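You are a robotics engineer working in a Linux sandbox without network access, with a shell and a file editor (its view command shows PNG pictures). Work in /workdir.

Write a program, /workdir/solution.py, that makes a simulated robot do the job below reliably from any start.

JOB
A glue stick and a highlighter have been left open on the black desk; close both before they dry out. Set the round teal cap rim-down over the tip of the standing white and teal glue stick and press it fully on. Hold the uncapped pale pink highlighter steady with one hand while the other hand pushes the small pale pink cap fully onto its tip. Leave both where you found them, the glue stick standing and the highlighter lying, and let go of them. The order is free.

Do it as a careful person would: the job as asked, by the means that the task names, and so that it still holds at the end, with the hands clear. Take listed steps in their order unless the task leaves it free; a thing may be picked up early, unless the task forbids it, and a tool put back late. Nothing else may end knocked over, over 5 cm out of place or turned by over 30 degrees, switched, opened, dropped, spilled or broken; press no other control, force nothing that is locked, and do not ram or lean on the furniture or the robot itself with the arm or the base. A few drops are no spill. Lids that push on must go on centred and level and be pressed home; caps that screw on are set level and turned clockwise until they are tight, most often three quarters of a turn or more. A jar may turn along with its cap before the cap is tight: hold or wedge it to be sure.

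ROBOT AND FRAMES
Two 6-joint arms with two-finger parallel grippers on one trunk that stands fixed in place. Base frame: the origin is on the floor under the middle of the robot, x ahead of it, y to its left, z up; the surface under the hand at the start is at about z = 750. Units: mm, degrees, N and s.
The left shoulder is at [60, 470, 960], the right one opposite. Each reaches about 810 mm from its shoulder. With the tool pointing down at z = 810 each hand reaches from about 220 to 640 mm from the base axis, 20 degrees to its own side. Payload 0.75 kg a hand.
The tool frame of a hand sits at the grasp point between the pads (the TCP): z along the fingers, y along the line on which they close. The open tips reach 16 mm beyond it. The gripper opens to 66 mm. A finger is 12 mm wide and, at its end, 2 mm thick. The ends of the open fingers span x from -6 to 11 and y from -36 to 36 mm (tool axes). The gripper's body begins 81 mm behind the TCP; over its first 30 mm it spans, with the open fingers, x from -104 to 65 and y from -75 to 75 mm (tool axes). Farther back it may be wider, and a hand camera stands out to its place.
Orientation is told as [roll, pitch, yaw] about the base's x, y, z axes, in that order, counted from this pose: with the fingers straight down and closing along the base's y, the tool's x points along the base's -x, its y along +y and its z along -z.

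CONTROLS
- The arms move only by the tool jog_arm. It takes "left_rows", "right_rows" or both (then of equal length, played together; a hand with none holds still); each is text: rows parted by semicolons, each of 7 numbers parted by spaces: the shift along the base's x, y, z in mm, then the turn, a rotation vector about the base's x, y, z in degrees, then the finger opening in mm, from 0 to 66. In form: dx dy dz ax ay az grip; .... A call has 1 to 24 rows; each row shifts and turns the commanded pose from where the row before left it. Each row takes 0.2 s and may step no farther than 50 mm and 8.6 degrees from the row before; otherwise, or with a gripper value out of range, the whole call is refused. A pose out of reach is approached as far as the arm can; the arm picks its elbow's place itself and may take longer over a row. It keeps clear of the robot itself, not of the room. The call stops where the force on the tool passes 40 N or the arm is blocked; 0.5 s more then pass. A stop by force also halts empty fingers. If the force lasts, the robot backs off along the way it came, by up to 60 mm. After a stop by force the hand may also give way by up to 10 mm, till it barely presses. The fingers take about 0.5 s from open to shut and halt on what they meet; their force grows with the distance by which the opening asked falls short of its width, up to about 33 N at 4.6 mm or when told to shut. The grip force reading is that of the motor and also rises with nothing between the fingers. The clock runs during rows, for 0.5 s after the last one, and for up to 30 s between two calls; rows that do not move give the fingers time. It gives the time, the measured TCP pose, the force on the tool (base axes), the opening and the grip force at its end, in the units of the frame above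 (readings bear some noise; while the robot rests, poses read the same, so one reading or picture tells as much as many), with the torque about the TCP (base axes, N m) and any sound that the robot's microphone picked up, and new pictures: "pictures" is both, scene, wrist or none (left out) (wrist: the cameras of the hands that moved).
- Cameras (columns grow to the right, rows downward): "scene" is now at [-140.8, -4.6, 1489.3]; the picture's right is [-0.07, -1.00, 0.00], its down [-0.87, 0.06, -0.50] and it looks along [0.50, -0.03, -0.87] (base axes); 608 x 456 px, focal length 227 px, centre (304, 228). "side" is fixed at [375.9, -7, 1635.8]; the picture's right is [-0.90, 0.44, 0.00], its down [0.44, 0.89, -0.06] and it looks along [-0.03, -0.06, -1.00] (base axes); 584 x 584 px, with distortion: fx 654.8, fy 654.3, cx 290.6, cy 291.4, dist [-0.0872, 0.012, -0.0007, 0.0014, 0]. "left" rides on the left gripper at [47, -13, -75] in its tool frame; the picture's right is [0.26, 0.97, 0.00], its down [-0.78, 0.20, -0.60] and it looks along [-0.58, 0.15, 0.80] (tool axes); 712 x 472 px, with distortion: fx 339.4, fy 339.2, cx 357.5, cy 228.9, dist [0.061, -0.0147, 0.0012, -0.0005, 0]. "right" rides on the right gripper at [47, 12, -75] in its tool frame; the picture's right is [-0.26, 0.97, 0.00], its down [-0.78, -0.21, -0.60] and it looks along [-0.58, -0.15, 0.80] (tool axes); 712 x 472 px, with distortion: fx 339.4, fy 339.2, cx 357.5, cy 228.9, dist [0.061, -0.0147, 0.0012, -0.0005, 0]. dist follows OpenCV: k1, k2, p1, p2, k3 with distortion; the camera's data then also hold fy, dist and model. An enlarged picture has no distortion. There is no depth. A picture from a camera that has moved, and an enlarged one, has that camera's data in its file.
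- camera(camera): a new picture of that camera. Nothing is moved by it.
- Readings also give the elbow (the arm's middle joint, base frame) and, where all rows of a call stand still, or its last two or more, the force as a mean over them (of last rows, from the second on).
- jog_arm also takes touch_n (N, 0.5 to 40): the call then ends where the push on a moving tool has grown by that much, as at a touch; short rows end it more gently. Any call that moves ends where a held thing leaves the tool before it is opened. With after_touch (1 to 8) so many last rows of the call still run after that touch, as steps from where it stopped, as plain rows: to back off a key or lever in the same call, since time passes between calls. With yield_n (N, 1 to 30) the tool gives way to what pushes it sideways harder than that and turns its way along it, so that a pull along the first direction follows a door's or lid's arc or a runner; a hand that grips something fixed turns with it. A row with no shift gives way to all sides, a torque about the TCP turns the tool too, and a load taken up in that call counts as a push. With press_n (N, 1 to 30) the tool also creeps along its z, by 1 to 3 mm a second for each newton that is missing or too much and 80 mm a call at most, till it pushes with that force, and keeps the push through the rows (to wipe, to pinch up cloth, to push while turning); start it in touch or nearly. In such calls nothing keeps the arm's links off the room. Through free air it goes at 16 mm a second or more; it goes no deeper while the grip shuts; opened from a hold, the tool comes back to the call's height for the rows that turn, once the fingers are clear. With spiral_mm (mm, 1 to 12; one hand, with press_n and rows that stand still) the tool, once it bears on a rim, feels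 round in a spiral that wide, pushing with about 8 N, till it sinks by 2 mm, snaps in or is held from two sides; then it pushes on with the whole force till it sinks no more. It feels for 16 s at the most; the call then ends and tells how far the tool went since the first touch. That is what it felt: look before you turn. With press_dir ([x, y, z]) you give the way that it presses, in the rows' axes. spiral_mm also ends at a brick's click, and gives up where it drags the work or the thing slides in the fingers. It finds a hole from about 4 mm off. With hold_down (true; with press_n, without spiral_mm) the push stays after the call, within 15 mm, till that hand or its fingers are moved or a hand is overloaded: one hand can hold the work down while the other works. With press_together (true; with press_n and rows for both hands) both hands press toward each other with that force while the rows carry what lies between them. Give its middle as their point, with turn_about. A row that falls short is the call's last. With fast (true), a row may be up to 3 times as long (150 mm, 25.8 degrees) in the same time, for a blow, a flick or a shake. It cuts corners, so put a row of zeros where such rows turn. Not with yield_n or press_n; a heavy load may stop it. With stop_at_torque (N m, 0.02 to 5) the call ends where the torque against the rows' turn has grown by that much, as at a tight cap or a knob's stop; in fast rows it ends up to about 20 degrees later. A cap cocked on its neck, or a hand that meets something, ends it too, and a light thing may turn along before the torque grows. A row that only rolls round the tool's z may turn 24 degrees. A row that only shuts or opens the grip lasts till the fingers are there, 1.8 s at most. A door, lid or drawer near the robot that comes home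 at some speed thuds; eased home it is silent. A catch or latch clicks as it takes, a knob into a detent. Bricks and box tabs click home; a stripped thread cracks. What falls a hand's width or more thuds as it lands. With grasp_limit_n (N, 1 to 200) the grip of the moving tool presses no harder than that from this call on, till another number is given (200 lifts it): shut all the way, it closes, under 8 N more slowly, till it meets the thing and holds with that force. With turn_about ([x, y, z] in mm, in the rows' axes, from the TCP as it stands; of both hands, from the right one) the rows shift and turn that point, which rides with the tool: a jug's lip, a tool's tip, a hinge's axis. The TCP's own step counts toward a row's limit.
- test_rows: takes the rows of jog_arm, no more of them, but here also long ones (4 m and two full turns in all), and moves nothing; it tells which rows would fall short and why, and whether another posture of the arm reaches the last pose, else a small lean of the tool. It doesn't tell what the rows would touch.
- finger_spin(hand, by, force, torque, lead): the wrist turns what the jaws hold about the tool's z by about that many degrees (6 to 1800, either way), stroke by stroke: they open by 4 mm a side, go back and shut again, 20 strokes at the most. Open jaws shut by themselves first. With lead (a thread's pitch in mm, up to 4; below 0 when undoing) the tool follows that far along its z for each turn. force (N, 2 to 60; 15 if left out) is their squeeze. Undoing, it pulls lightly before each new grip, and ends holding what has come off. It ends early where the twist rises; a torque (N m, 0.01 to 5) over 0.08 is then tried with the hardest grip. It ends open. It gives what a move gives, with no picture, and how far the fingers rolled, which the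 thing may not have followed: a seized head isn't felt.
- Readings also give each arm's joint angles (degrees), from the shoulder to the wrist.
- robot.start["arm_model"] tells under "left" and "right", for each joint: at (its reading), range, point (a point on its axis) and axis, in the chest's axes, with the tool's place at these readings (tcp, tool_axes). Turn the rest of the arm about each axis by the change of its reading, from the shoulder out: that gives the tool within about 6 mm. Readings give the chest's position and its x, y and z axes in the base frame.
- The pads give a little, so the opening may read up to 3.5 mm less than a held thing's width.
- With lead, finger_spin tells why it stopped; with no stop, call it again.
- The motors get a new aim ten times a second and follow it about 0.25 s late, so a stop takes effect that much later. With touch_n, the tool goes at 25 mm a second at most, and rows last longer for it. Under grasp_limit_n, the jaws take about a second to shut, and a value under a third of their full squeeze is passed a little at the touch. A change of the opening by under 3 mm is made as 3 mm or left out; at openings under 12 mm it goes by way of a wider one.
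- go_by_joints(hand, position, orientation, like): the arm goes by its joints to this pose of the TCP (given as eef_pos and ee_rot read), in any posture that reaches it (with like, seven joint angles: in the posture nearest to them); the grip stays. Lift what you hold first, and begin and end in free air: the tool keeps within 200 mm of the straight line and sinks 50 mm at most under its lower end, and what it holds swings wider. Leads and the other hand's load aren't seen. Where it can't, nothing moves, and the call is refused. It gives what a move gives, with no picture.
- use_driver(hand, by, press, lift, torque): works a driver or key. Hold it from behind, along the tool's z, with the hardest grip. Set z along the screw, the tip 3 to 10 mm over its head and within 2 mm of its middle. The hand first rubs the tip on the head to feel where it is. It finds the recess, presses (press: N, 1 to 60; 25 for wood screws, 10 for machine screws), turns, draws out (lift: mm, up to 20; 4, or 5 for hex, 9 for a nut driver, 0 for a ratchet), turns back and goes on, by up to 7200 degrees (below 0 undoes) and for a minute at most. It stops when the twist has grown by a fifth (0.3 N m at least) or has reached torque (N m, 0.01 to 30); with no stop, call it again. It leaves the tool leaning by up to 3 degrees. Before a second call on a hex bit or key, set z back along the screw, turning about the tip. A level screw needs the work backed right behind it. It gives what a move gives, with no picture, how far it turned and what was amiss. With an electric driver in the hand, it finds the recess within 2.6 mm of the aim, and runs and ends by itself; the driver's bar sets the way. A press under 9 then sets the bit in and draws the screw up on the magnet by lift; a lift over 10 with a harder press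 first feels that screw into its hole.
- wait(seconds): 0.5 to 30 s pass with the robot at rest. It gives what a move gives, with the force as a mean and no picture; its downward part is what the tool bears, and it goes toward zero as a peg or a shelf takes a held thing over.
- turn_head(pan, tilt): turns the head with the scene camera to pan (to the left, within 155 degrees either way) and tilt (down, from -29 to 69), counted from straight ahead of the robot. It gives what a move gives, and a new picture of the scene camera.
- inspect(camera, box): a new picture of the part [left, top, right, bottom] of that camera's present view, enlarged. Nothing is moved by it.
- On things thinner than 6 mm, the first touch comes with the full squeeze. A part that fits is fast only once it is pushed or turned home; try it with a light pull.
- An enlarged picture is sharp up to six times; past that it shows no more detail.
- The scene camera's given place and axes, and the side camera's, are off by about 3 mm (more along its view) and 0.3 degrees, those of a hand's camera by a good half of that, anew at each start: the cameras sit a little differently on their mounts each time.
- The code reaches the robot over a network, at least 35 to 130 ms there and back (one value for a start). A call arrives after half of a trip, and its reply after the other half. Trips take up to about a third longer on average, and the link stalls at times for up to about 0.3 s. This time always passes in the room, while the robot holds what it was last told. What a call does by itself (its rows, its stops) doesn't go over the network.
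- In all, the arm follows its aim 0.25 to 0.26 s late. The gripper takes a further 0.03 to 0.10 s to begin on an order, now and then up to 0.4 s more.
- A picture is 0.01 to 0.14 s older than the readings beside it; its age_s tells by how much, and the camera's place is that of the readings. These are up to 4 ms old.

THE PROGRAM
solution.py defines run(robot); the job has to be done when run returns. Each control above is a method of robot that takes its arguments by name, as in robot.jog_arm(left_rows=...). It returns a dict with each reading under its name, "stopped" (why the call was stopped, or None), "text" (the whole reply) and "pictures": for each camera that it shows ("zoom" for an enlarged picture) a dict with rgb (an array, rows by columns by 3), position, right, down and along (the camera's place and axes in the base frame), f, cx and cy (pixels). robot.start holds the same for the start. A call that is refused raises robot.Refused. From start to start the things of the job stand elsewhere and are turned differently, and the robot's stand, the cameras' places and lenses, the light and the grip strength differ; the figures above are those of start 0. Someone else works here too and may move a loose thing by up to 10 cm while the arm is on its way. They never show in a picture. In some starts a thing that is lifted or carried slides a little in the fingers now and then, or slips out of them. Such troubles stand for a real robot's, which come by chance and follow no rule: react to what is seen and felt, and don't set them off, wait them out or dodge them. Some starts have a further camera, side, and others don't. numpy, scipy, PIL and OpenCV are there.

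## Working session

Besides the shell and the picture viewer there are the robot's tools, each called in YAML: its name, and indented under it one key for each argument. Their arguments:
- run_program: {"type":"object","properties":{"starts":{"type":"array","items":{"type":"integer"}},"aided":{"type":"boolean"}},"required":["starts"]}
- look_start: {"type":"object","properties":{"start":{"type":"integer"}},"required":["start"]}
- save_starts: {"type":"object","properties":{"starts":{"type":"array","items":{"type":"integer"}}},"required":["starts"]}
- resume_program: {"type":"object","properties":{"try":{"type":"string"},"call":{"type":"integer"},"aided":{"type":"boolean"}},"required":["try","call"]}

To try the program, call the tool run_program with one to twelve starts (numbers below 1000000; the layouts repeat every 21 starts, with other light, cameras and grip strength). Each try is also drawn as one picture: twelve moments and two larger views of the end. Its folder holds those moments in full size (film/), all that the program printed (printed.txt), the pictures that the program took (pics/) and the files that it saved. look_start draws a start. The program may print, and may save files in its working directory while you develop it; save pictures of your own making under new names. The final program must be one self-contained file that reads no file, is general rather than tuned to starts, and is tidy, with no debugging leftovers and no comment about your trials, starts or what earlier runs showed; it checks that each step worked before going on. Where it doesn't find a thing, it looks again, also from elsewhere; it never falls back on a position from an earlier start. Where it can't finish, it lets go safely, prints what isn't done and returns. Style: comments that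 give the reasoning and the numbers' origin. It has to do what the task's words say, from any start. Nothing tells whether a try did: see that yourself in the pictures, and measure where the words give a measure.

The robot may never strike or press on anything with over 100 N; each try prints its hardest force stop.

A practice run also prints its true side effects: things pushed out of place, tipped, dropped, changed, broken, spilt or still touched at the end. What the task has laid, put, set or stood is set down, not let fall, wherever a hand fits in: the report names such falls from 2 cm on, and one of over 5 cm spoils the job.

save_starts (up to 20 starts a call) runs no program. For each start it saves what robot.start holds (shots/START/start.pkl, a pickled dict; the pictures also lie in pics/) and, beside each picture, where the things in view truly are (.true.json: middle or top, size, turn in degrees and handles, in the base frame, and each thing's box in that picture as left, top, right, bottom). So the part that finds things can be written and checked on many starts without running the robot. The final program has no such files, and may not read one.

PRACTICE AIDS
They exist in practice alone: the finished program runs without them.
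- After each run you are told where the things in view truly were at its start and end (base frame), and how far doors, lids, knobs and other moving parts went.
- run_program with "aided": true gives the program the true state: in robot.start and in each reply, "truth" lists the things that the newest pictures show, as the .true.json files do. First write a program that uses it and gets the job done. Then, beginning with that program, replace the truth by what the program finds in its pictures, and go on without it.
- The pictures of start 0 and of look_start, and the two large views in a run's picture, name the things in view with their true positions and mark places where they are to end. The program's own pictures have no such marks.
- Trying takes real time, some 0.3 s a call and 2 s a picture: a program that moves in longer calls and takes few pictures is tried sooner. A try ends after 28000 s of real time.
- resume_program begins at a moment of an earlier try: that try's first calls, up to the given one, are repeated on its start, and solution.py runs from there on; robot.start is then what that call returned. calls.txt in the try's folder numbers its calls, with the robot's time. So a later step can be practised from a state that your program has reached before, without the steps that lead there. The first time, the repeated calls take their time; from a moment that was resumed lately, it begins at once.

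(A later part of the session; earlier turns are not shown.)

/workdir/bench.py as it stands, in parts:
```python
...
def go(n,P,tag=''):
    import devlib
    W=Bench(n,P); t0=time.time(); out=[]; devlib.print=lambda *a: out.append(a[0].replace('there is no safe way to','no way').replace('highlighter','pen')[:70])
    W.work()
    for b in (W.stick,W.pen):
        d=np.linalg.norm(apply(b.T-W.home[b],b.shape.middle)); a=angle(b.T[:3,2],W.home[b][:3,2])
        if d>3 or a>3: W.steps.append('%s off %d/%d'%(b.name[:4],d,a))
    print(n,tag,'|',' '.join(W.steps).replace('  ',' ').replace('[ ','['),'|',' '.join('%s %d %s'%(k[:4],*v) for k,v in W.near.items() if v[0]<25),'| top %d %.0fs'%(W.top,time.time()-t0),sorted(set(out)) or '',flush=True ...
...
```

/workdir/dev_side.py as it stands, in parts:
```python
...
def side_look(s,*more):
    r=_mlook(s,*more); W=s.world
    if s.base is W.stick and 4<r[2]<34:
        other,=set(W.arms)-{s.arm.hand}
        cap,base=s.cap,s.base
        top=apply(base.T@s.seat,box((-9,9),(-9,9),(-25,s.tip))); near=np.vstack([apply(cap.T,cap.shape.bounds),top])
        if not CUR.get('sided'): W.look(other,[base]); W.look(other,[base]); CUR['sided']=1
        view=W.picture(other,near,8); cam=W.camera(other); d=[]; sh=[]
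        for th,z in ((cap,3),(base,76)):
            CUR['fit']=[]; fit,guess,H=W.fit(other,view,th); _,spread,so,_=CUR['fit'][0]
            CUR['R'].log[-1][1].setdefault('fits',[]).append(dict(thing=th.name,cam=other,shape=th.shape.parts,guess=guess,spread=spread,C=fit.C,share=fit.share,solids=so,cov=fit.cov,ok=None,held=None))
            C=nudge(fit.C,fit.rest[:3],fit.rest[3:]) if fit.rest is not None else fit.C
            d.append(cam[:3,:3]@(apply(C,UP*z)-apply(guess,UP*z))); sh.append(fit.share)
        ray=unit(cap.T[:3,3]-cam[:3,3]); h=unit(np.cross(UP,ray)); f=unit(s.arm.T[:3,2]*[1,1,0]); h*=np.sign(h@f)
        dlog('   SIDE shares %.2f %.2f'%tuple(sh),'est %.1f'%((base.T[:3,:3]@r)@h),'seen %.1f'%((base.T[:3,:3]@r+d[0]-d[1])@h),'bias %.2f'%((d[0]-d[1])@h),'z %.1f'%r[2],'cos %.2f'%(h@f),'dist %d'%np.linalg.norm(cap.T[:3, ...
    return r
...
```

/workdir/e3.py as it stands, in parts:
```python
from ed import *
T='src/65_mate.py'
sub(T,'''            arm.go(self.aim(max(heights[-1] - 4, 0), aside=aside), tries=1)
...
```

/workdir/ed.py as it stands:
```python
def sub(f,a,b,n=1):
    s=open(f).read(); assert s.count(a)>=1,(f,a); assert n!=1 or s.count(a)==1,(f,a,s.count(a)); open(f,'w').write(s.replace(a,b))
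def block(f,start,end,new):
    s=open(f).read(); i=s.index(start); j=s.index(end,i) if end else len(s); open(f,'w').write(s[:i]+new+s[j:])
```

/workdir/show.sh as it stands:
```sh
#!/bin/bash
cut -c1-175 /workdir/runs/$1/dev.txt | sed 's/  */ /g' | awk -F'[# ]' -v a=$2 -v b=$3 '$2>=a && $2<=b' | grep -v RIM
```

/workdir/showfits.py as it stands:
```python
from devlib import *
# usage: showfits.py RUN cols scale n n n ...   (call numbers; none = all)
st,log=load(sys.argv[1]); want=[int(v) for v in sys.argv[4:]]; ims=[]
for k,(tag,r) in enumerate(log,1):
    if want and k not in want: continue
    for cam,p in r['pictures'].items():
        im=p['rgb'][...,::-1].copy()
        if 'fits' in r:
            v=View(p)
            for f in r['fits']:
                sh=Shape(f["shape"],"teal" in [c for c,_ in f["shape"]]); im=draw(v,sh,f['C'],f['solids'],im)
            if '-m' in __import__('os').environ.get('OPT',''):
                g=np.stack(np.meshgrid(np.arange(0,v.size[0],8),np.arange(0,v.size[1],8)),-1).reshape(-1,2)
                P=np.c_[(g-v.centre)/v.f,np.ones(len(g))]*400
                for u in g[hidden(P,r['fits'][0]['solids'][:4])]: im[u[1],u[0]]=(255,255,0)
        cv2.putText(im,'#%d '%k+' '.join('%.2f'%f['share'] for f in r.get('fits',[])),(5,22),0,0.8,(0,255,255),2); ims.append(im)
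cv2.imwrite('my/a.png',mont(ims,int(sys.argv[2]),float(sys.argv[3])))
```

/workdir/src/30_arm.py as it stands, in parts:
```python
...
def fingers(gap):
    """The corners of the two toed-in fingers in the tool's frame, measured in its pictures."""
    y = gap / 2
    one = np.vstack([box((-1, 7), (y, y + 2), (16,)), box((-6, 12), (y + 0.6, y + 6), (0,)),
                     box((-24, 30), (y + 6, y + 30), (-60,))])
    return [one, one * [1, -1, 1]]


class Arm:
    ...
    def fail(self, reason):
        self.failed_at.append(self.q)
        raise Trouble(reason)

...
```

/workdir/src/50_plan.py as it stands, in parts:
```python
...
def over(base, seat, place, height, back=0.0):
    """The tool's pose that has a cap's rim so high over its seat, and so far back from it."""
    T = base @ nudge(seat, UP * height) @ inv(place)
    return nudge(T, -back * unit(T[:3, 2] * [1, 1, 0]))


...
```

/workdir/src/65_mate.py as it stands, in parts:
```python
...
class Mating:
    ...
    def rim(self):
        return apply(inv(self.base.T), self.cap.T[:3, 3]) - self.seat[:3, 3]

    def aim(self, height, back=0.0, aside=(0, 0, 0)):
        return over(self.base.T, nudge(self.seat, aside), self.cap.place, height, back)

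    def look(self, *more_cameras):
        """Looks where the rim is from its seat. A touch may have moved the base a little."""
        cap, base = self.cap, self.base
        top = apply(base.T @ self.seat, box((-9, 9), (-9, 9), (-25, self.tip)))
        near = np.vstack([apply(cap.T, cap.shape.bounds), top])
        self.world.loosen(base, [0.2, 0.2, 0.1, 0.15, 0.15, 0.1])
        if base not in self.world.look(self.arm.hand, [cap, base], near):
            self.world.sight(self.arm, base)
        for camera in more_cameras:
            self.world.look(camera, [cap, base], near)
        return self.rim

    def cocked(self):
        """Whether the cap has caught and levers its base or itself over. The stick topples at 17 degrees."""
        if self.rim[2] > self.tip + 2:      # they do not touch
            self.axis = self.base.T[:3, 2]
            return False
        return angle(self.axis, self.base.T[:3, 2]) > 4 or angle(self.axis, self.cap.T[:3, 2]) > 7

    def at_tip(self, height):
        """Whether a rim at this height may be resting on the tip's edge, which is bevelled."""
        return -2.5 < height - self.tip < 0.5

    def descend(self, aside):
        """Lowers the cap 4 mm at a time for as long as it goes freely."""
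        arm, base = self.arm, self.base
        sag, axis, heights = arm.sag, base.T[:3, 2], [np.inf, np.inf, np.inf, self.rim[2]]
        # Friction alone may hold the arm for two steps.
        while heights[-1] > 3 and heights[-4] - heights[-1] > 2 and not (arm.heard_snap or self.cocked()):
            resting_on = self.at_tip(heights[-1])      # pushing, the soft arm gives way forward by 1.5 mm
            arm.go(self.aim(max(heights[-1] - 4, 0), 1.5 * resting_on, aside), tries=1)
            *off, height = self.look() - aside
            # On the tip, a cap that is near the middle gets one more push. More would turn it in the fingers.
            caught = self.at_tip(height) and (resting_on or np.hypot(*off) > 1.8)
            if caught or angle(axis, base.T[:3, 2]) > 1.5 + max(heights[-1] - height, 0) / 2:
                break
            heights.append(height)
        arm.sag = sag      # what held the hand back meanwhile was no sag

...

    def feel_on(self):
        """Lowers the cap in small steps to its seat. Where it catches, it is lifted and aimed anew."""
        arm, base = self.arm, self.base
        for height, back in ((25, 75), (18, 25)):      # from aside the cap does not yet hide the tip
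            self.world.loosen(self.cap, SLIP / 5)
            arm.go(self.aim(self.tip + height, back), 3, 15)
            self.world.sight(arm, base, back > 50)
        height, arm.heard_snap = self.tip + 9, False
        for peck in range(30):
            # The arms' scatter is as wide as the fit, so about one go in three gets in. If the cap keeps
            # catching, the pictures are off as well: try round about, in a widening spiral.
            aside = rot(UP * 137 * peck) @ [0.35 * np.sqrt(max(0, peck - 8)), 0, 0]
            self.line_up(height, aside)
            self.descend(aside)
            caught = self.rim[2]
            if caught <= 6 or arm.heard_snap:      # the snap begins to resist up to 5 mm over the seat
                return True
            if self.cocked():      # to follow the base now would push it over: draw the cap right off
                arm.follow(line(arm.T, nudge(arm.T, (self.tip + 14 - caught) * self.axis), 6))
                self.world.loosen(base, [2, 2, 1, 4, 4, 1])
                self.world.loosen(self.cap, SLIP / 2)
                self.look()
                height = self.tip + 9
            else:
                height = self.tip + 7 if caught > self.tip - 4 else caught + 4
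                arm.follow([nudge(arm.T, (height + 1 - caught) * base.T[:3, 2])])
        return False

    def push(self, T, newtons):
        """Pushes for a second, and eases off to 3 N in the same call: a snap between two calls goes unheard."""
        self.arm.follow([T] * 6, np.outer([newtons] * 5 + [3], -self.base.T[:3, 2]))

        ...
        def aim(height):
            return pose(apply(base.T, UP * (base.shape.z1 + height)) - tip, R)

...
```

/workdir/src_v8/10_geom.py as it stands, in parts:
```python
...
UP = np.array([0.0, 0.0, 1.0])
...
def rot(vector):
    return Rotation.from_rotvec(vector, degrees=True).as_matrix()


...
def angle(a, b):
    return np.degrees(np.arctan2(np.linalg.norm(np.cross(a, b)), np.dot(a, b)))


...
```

run_program:
  starts: [55,62,72]
  aided: true

```text
start 55: the program ran to its end; ended at 95 s after 105 calls; force stops 0; side effects: none; picture: runs/039_start55/film.png
truly, at the start (base frame, mm): glue stick middle [542.0, -9.0, 791.0], turned -37.0 degrees; highlighter middle [364.0, -116.0, 756.0], turned -45.0 degrees; highlighter cap middle [417.0, -106.0, 768.0], turned -135.0 degrees; glue stick cap middle [523.0, 42.0, 767.0], turned -135.0 degrees; bead bracelet middle [556.0, -236.0, 755.0], turned -135.0 degrees; review notepad middle [478.0, -340.0, 752.0], turned -134.0 degrees; flower ruler middle [548.0, -302.0, 751.0], turned -134.0 degrees; reading sticker middle [610.0, -194.0, 750.0], turned -135.0 degrees; chilli sticker sheet middle [402.0, -430.0, 750.0], its own corners [[381.0, -324.0, 750.0], [295.0, -413.0, 751.0], [424.0, -537.0, 750.0], [510.0, -448.0, 750.0]], 100% lying open; bouquet sticker middle [608.0, -277.0, 750.0], turned -135.0 degrees; blossom note pack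 middle [662.0, -140.0, 751.0], turned -135.0 degrees; library card sticker middle [648.0, -239.0, 750.0], turned -135.0 degrees; tube cap middle [387.0, -492.0, 764.0], turned 42.0 degrees; dark rose sticker middle [576.0, -384.0, 750.0], turned -135.0 degrees
truly, at the end (base frame, mm): glue stick middle [543.0, -9.0, 791.0], turned -35.0 degrees; highlighter middle [364.0, -116.0, 756.0], turned -45.0 degrees; chilli sticker sheet middle [402.0, -430.0, 750.0], its own corners [[381.0, -324.0, 750.0], [295.0, -413.0, 751.0], [424.0, -537.0, 750.0], [510.0, -448.0, 750.0]], 100% lying open; eye patch sachet middle [307.0, -498.0, 754.0], turned -130.0 degrees; tube cap middle [387.0, -492.0, 764.0], turned 42.0 degrees; review notepad middle [478.0, -340.0, 752.0], turned -134.0 degrees; hand cream tube middle [424.0, -534.0, 760.0], turned 42.0 degrees; highlighter cap middle [417.0, -106.0, 768.0], turned -135.0 degrees; face mask sachet middle [251.0, -568.0, 751.0], turned -133.0 degrees; flower ruler middle [548.0, -302.0, 751.0], turned -134.0 degrees; cushion sticker middle [547.0, -422.0, 750.0], turned -135.0 degrees; bead bracelet middle [556.0, -236.0, 755.0], turned -135.0 degrees; lip mask sachet middle [394.0, -584.0, 752.0], turned -134.0 degrees; dark rose sticker middle [576.0, -384.0, 750.0], turned -135.0 degrees; index tab pack middle [522.0, -556.0, 751.0], turned -136.0 degrees; tweezer arm middle [574.0, -479.0, 754.0], turned to -0.0 degrees (shut 0.0, open 3.0)
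truly, parts that move: tweezer arm turns from 0 (shut) to 3 (open) degrees: -0 at the start, -0 to -0 on the way, -0 at the end
#105 Traceback (most recent call last):
  File "solution.py", line 1708, in run
    CUR['W']=Job(R); CUR['W'].work()
                     ~~~~~~~~~~~~~^^
  File "solution.py", line 1599, in work
    self.faults()[fault]()
    ~~~~~~~~~~~~~~~~~~~~^^
  File "solution.py", line 1739, in stop
    def stop(s): raise RuntimeError('enough')
                 ^^^^^^^^^^^^^^^^^^^^^^^^^^^^
RuntimeError: enough

real 161s cpu 33s

start 62: the program ran to its end; ended at 95 s after 104 calls; force stops 0; side effects: none; picture: runs/039_start62/film.png
truly, at the start (base frame, mm): glue stick middle [439.0, 67.0, 791.0], turned 56.0 degrees; highlighter middle [364.0, -116.0, 756.0], turned -45.0 degrees; highlighter cap middle [417.0, -106.0, 768.0], turned -135.0 degrees; glue stick cap middle [523.0, 43.0, 767.0], turned -135.0 degrees; bead bracelet middle [556.0, -236.0, 755.0], turned -135.0 degrees; review notepad middle [479.0, -340.0, 752.0], turned -134.0 degrees; flower ruler middle [548.0, -302.0, 751.0], turned -134.0 degrees; reading sticker middle [610.0, -193.0, 750.0], turned -135.0 degrees; blossom note pack middle [662.0, -140.0, 751.0], turned -135.0 degrees; bouquet sticker middle [608.0, -277.0, 750.0], turned -135.0 degrees; chilli sticker sheet middle [402.0, -430.0, 750.0], its own corners [[381.0, -324.0, 750.0], [295.0, -413.0, 751.0], [424.0, -537.0, 750.0], [510.0, -448.0, 750.0]], 100% lying open; library card sticker middle [648.0, -238.0, 750.0], turned -135.0 degrees; dark rose sticker middle [576.0, -384.0, 750.0], turned -135.0 degrees; cushion sticker middle [547.0, -422.0, 750.0], turned -135.0 degrees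; tube cap middle [387.0, -492.0, 764.0], turned 42.0 degrees; coffee sticker middle [705.0, -181.0, 751.0], turned -135.0 degrees
truly, at the end (base frame, mm): glue stick middle [439.0, 67.0, 791.0], turned 57.0 degrees; highlighter middle [364.0, -116.0, 756.0], turned -45.0 degrees; chilli sticker sheet middle [402.0, -430.0, 750.0], its own corners [[381.0, -324.0, 750.0], [295.0, -413.0, 751.0], [424.0, -537.0, 750.0], [510.0, -448.0, 750.0]], 100% lying open; eye patch sachet middle [307.0, -498.0, 754.0], turned -130.0 degrees; tube cap middle [387.0, -492.0, 764.0], turned 42.0 degrees; review notepad middle [479.0, -340.0, 752.0], turned -134.0 degrees; glue stick cap middle [439.0, 67.0, 830.0], turned -137.0 degrees; hand cream tube middle [424.0, -534.0, 760.0], turned 42.0 degrees; highlighter cap middle [417.0, -106.0, 768.0], turned -135.0 degrees; face mask sachet middle [251.0, -568.0, 751.0], turned -133.0 degrees; flower ruler middle [548.0, -302.0, 751.0], turned -134.0 degrees; cushion sticker middle [547.0, -422.0, 750.0], turned -135.0 degrees; bead bracelet middle [556.0, -236.0, 755.0], turned -135.0 degrees; lip mask sachet middle [394.0, -584.0, 752.0], turned -134.0 degrees; dark rose sticker middle [576.0, -384.0, 750.0], turned -135.0 degrees; index tab pack middle [522.0, -556.0, 751.0], turned -136.0 degrees
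truly, parts that move: tweezer arm turns from 0 (shut) to 3 (open) degrees: -0 at the start, -0 to -0 on the way, -0 at the end
#104 Traceback (most recent call last):
  File "solution.py", line 1708, in run
    CUR['W']=Job(R); CUR['W'].work()
                     ~~~~~~~~~~~~~^^
  File "solution.py", line 1599, in work
    self.faults()[fault]()
    ~~~~~~~~~~~~~~~~~~~~^^
  File "solution.py", line 1739, in stop
    def stop(s): raise RuntimeError('enough')
                 ^^^^^^^^^^^^^^^^^^^^^^^^^^^^
RuntimeError: enough

real 158s cpu 28s

start 72: the program ran to its end; ended at 93 s after 106 calls; force stops 0; side effects: none; picture: runs/039_start72/film.png
truly, at the start (base frame, mm): glue stick middle [531.0, -23.0, 791.0], turned -115.0 degrees; highlighter middle [329.0, -81.0, 756.0], turned -45.0 degrees; highlighter cap middle [382.0, -71.0, 768.0], turned -135.0 degrees; glue stick cap middle [488.0, 78.0, 767.0], turned -135.0 degrees; review notepad middle [443.0, -305.0, 752.0], turned -134.0 degrees; bead bracelet middle [520.0, -200.0, 755.0], turned -135.0 degrees; flower ruler middle [513.0, -266.0, 751.0], turned -134.0 degrees; chilli sticker sheet middle [367.0, -395.0, 750.0], its own corners [[345.0, -289.0, 750.0], [260.0, -377.0, 751.0], [389.0, -502.0, 750.0], [474.0, -413.0, 750.0]], 100% lying open
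truly, at the end (base frame, mm): glue stick middle [535.0, -25.0, 791.0], turned -115.0 degrees; highlighter middle [329.0, -81.0, 756.0], turned -45.0 degrees; chilli sticker sheet middle [367.0, -395.0, 750.0], its own corners [[345.0, -289.0, 750.0], [260.0, -377.0, 751.0], [389.0, -502.0, 750.0], [474.0, -413.0, 750.0]], 100% lying open; tube cap middle [351.0, -457.0, 764.0], turned 42.0 degrees; eye patch sachet middle [272.0, -463.0, 754.0], turned -130.0 degrees; review notepad middle [443.0, -305.0, 752.0], turned -134.0 degrees; hand cream tube middle [388.0, -499.0, 760.0], turned 42.0 degrees; cushion sticker middle [511.0, -387.0, 750.0], turned -135.0 degrees; face mask sachet middle [216.0, -533.0, 751.0], turned -133.0 degrees; flower ruler middle [513.0, -266.0, 751.0], turned -134.0 degrees; lip mask sachet middle [359.0, -549.0, 752.0], turned -134.0 degrees; dark rose sticker middle [540.0, -349.0, 750.0], turned -135.0 degrees; bead bracelet middle [520.0, -200.0, 755.0], turned -135.0 degrees; index tab pack middle [487.0, -520.0, 751.0], turned -136.0 degrees; highlighter cap middle [382.0, -71.0, 768.0], turned -135.0 degrees; rose bookmark middle [530.0, -469.0, 751.0], its own corners [[486.0, -401.0, 751.0], [458.0, -431.0, 750.0], [573.0, -537.0, 750.0], [601.0, -506.0, 750.0]], 100% lying open
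truly, parts that move: tweezer arm turns from 0 (shut) to 3 (open) degrees: -0 at the start, -0 to -0 on the way, -0 at the end
#106 Traceback (most recent call last):
  File "solution.py", line 1708, in run
    CUR['W']=Job(R); CUR['W'].work()
                     ~~~~~~~~~~~~~^^
  File "solution.py", line 1599, in work
    self.faults()[fault]()
    ~~~~~~~~~~~~~~~~~~~~^^
  File "solution.py", line 1739, in stop
    def stop(s): raise RuntimeError('enough')
                 ^^^^^^^^^^^^^^^^^^^^^^^^^^^^
RuntimeError: enough

real 162s cpu 33s
```

```bash
cd /workdir && for s in 55 62 72; do grep SIDE runs/039_start$s/dev.txt | sed 's/  */ /g; s/SIDE shares//' ; echo; done; python3 showfits.py 039_start55 3 0.6 $(grep SIDE runs/039_start55/dev.txt | head -5 | tail -3 | cut -d' ' -f1 | tr -d '#'); cp my/a.png my/b.png;  python3 showfits.py 039_start62 3 0.6 $(grep SIDE runs/039_start62/dev.txt | head -5 | tail -3 | cut -d' ' -f1 | tr -d '#'); python3 -c "
import cv2,numpy as np; cv2.imwrite('my/a.png',np.vstack([cv2.imread('my/b.png'),cv2.imread('my/a.png')]))"
```

```text
#52  0.89 0.96 est 1.5 seen 1.0 bias -0.53 z 29.1 cos 1.00 dist 507
#56  0.92 0.96 est -0.6 seen -1.8 bias -1.18 z 26.4 cos 1.00 dist 508
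#59  0.89 0.94 est 0.2 seen -0.9 bias -1.14 z 25.4 cos 1.00 dist 508
#62  0.92 0.96 est -0.5 seen -1.0 bias -0.50 z 20.4 cos 1.00 dist 510
#65  0.94 0.96 est 1.0 seen -0.4 bias -1.41 z 19.1 cos 1.00 dist 512
#70  0.94 0.95 est -0.1 seen -1.0 bias -0.97 z 27.4 cos 1.00 dist 508
#73  0.93 0.95 est 2.1 seen 1.0 bias -1.09 z 26.3 cos 1.00 dist 507
#76  0.75 0.94 est -0.3 seen -1.1 bias -0.81 z 23.5 cos 1.00 dist 509
#79  0.92 0.94 est -0.2 seen -0.6 bias -0.42 z 19.3 cos 1.00 dist 512
#82  0.59 0.96 est -1.3 seen -0.7 bias 0.52 z 13.1 cos 1.00 dist 514
#85  0.73 0.96 est -1.5 seen 0.0 bias 1.55 z 6.3 cos 1.00 dist 518

#55  0.00 0.00 est -1.4 seen -1.4 bias 0.00 z 27.0 cos 0.99 dist 414
#59  0.00 0.00 est 3.9 seen 3.9 bias 0.00 z 33.7 cos 0.99 dist 410
#63  0.00 0.00 est -2.0 seen -2.0 bias 0.00 z 26.4 cos 0.98 dist 415
#67  0.00 0.00 est -0.7 seen -0.7 bias 0.00 z 28.7 cos 0.98 dist 414
#70  0.00 0.00 est 0.3 seen 0.3 bias 0.00 z 24.0 cos 0.98 dist 416
#73  0.00 0.00 est 1.7 seen 1.7 bias 0.00 z 21.8 cos 0.99 dist 416
#76  0.00 0.00 est 0.6 seen 0.6 bias 0.00 z 20.1 cos 0.98 dist 418
#79  0.00 0.00 est 0.2 seen 0.2 bias 0.00 z 17.5 cos 0.98 dist 420
#82  0.00 0.00 est -1.0 seen -1.0 bias 0.00 z 8.0 cos 0.98 dist 426

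#49  0.00 0.22 est 2.0 seen -73.9 bias -75.82 z 30.3 cos 1.00 dist 480
#53  0.00 0.00 est -0.9 seen -0.9 bias 0.00 z 24.4 cos 1.00 dist 483
#57  0.57 0.00 est -0.2 seen -13.8 bias -13.64 z 26.1 cos 1.00 dist 482
#60  0.62 0.13 est -0.3 seen -88.9 bias -88.63 z 20.2 cos 1.00 dist 485
#63  0.00 0.14 est -0.8 seen -74.9 bias -74.07 z 19.2 cos 1.00 dist 484
#68  0.10 0.00 est -1.1 seen 67.6 bias 68.76 z 25.5 cos 1.00 dist 482
#72  0.57 0.00 est 0.2 seen -15.8 bias -16.04 z 27.3 cos 1.00 dist 481
#75  0.00 0.00 est 1.8 seen 1.8 bias 0.00 z 25.2 cos 1.00 dist 482
#78  0.00 0.13 est -0.3 seen -30.8 bias -30.51 z 20.4 cos 1.00 dist 485
#81  0.00 0.16 est -1.2 seen -77.0 bias -75.83 z 15.5 cos 1.00 dist 486
#84  0.00 0.17 est -1.0 seen -76.9 bias -75.90 z 8.5 cos 1.00 dist 491
```

View /workdir/my/a.png

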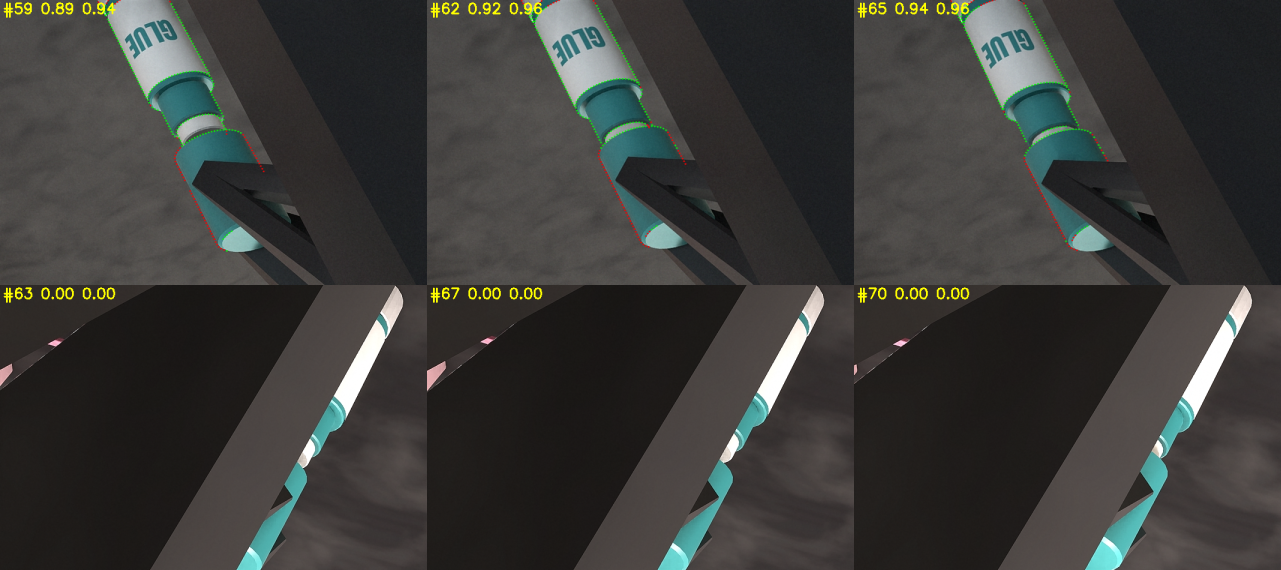

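```bash
cd /workdir && cat > e4.py <<'EOF'
from ed import *
T='src/65_mate.py'
block(T,'    def aim(self, height','    def look(self','''    def aim(self, height, back=0.0):
        return over(self.base.T, self.seat, self.cap.place, height, back)

    def beside(self, back):
        """How far the rim is beside the line that it is to come down."""
        return np.linalg.norm((self.aim(self.rim[2], back) @ self.cap.place - self.cap.T)[:2, 3])

''')
block(T,'    def descend(self, aside):','    def feel_on(self','''    def descend(self, back):
        """Lowers the cap 4 mm at a time for as long as it goes freely."""
        arm, base = self.arm, self.base
        sag, axis, heights = arm.sag, base.T[:3, 2], [np.inf, np.inf, np.inf, self.rim[2]]
        # Friction alone may hold the arm for two steps.
        while heights[-1] > 3 and heights[-4] - heights[-1] > 2 and not (arm.heard_snap or self.cocked()):
            pushing = self.at_tip(heights[-1])      # then the soft arm gives way forward, by some 1.5 mm
            arm.go(self.aim(max(heights[-1] - 4, 0), back * (heights[-1] > self.tip - 4) + 1.5 * pushing), tries=1)
            height = self.look()[2]
            # On the tip, a cap that is near the middle gets one more push. More would turn it in the fingers.
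            caught = self.at_tip(height) and (pushing or self.beside(back) > 1.8)
            if caught or angle(axis, base.T[:3, 2]) > 1.5 + max(heights[-1] - height, 0) / 2:
                break
            heights.append(height)
        arm.sag = sag      # what held the hand back meanwhile was no sag

    def line_up(self, height, back):
        """Brings the rim to within a millimetre of its line, which is as near as these arms go."""
        for _ in range(4):
            self.arm.go(self.aim(height, back), 0.7, 8, tries=2)
            self.look(*[self.base.holder.hand] if self.base.holder else [])
            if self.cocked() or self.beside(back) < 1:
                return
        if self.beside(back) > 4.5:
            self.arm.fail(f"the {self.arm.hand} hand cannot line the {self.cap.name} up")

''')
sub(T,'''            # The arms' scatter is as wide as the fit, so about one go in three gets in. If the cap keeps
            # catching, the pictures are off as well: try round about, in a widening spiral.
            aside = rot(UP * 137 * peck) @ [0.35 * np.sqrt(max(0, peck - 8)), 0, 0]
            self.line_up(height, aside)
            self.descend(aside)
''','''            # The arms' scatter is wider than the fit, so only about one go in four gets in. And along the
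            # line of sight the pictures may be 1.5 mm off: try ever farther to and fro along it.
            back = 0.3 + 0.45 * np.sqrt(peck) * np.sin(2.4 * peck)
            self.line_up(height, back)
            self.descend(back)
''')
EOF
python3 e4.py; awk 'length>120' src/*.py; (SRC=src_v8 OMP_NUM_THREADS=1 timeout 570 python3 bench.py tl 13 > b1.txt;  SRC=src_v8 OMP_NUM_THREADS=1 timeout 400 python3 bench.py pl 0 1 2 3 5 7 >> b1.txt ) & OMP_NUM_THREADS=1 timeout 570 python3 bench.py pl 0 1 2 3 5 7 > b2.txt; wait; cut -c1-260 b1.txt; echo; cut -c1-260 b2.txt
```

```text
Still running in the background as job /tmp/bash_jobs.1000/1ea6bc3cb142 (pid 13512).
```

```bash
cd /workdir; cat /tmp/bash_jobs.1000/1ea6bc3cb142/stdout; cat /tmp/bash_jobs.1000/1ea6bc3cb142/rc; echo ---; cat b1.txt; echo ---; cat b2.txt; wc -l src/*.py; cat build.sh
```

```text
13 [575  14] h178 | l:pink@41 wait[644 91 820] r:high@98 on[470 -50] e74 | high 15 pick pink 15 let_go | top 215 304s ['Beginning anew: no way take the teal cap.', 'Not done: the glue stick is not closed.']
0 [ 407 -156] h308 |  |  | top 0 90s ['Beginning anew: no way take the pink cap.', 'Not done: the pen is not closed.']
1 [393 -86] h208 |  |  | top 0 92s ['Beginning anew: no way take the pink cap.', 'Not done: the pen is not closed.']
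2 [ 366 -148] h88 |  |  | top 0 83s ['Beginning anew: no way take the pink cap.', 'Not done: the pen is not closed.']
3 [ 376 -162] h42 |  |  | top 0 89s ['Beginning anew: no way take the pink cap.', 'Not done: the pen is not closed.']

0 [ 407 -156] h308 |  |  | top 0 92s ['Beginning anew: no way take the pink cap.', 'Not done: the pen is not closed.']
1 [393 -86] h208 |  |  | top 0 92s ['Beginning anew: no way take the pink cap.', 'Not done: the pen is not closed.']
2 [ 366 -148] h88 |  |  | top 0 83s ['Beginning anew: no way take the pink cap.', 'Not done: the pen is not closed.']
3 [ 376 -162] h42 |  |  | top 0 83s ['Beginning anew: no way take the pink cap.', 'Not done: the pen is not closed.']
5 [391  -5] h272 |  |  | top 0 84s ['Beginning anew: no way take the pink cap.', 'Not done: the pen is not closed.']
7 [290 -93] h276 |  |  | top 0 81s ['Beginning anew: no way take the pink cap.', 'Not done: the pen is not closed.']
0
---
13 [575  14] h178 | l:pink@41 wait[644 91 820] r:high@98 on[470 -50] e74 | high 15 pick pink 15 let_go | top 215 304s ['Beginning anew: no way take the teal cap.', 'Not done: the glue stick is not closed.']
0 [ 407 -156] h308 |  |  | top 0 90s ['Beginning anew: no way take the pink cap.', 'Not done: the pen is not closed.']
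1 [393 -86] h208 |  |  | top 0 92s ['Beginning anew: no way take the pink cap.', 'Not done: the pen is not closed.']
2 [ 366 -148] h88 |  |  | top 0 83s ['Beginning anew: no way take the pink cap.', 'Not done: the pen is not closed.']
3 [ 376 -162] h42 |  |  | top 0 89s ['Beginning anew: no way take the pink cap.', 'Not done: the pen is not closed.']
---
0 [ 407 -156] h308 |  |  | top 0 92s ['Beginning anew: no way take the pink cap.', 'Not done: the pen is not closed.']
1 [393 -86] h208 |  |  | top 0 92s ['Beginning anew: no way take the pink cap.', 'Not done: the pen is not closed.']
2 [ 366 -148] h88 |  |  | top 0 83s ['Beginning anew: no way take the pink cap.', 'Not done: the pen is not closed.']
3 [ 376 -162] h42 |  |  | top 0 83s ['Beginning anew: no way take the pink cap.', 'Not done: the pen is not closed.']
5 [391  -5] h272 |  |  | top 0 84s ['Beginning anew: no way take the pink cap.', 'Not done: the pen is not closed.']
7 [290 -93] h276 |  |  | top 0 81s ['Beginning anew: no way take the pink cap.', 'Not done: the pen is not closed.']
   84 src/10_geom.py
  322 src/20_vision.py
  193 src/30_arm.py
  215 src/40_world.py
  150 src/50_plan.py
  117 src/55_desk.py
  205 src/60_moves.py
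  130 src/65_mate.py
  197 src/70_job.py
 1613 total
#!/bin/bash
# usage: build.sh [extra files]  -> solution.py
cd /workdir; cat src/*.py "$@" > solution.py; python3 -m py_compile solution.py && wc -l solution.py
```

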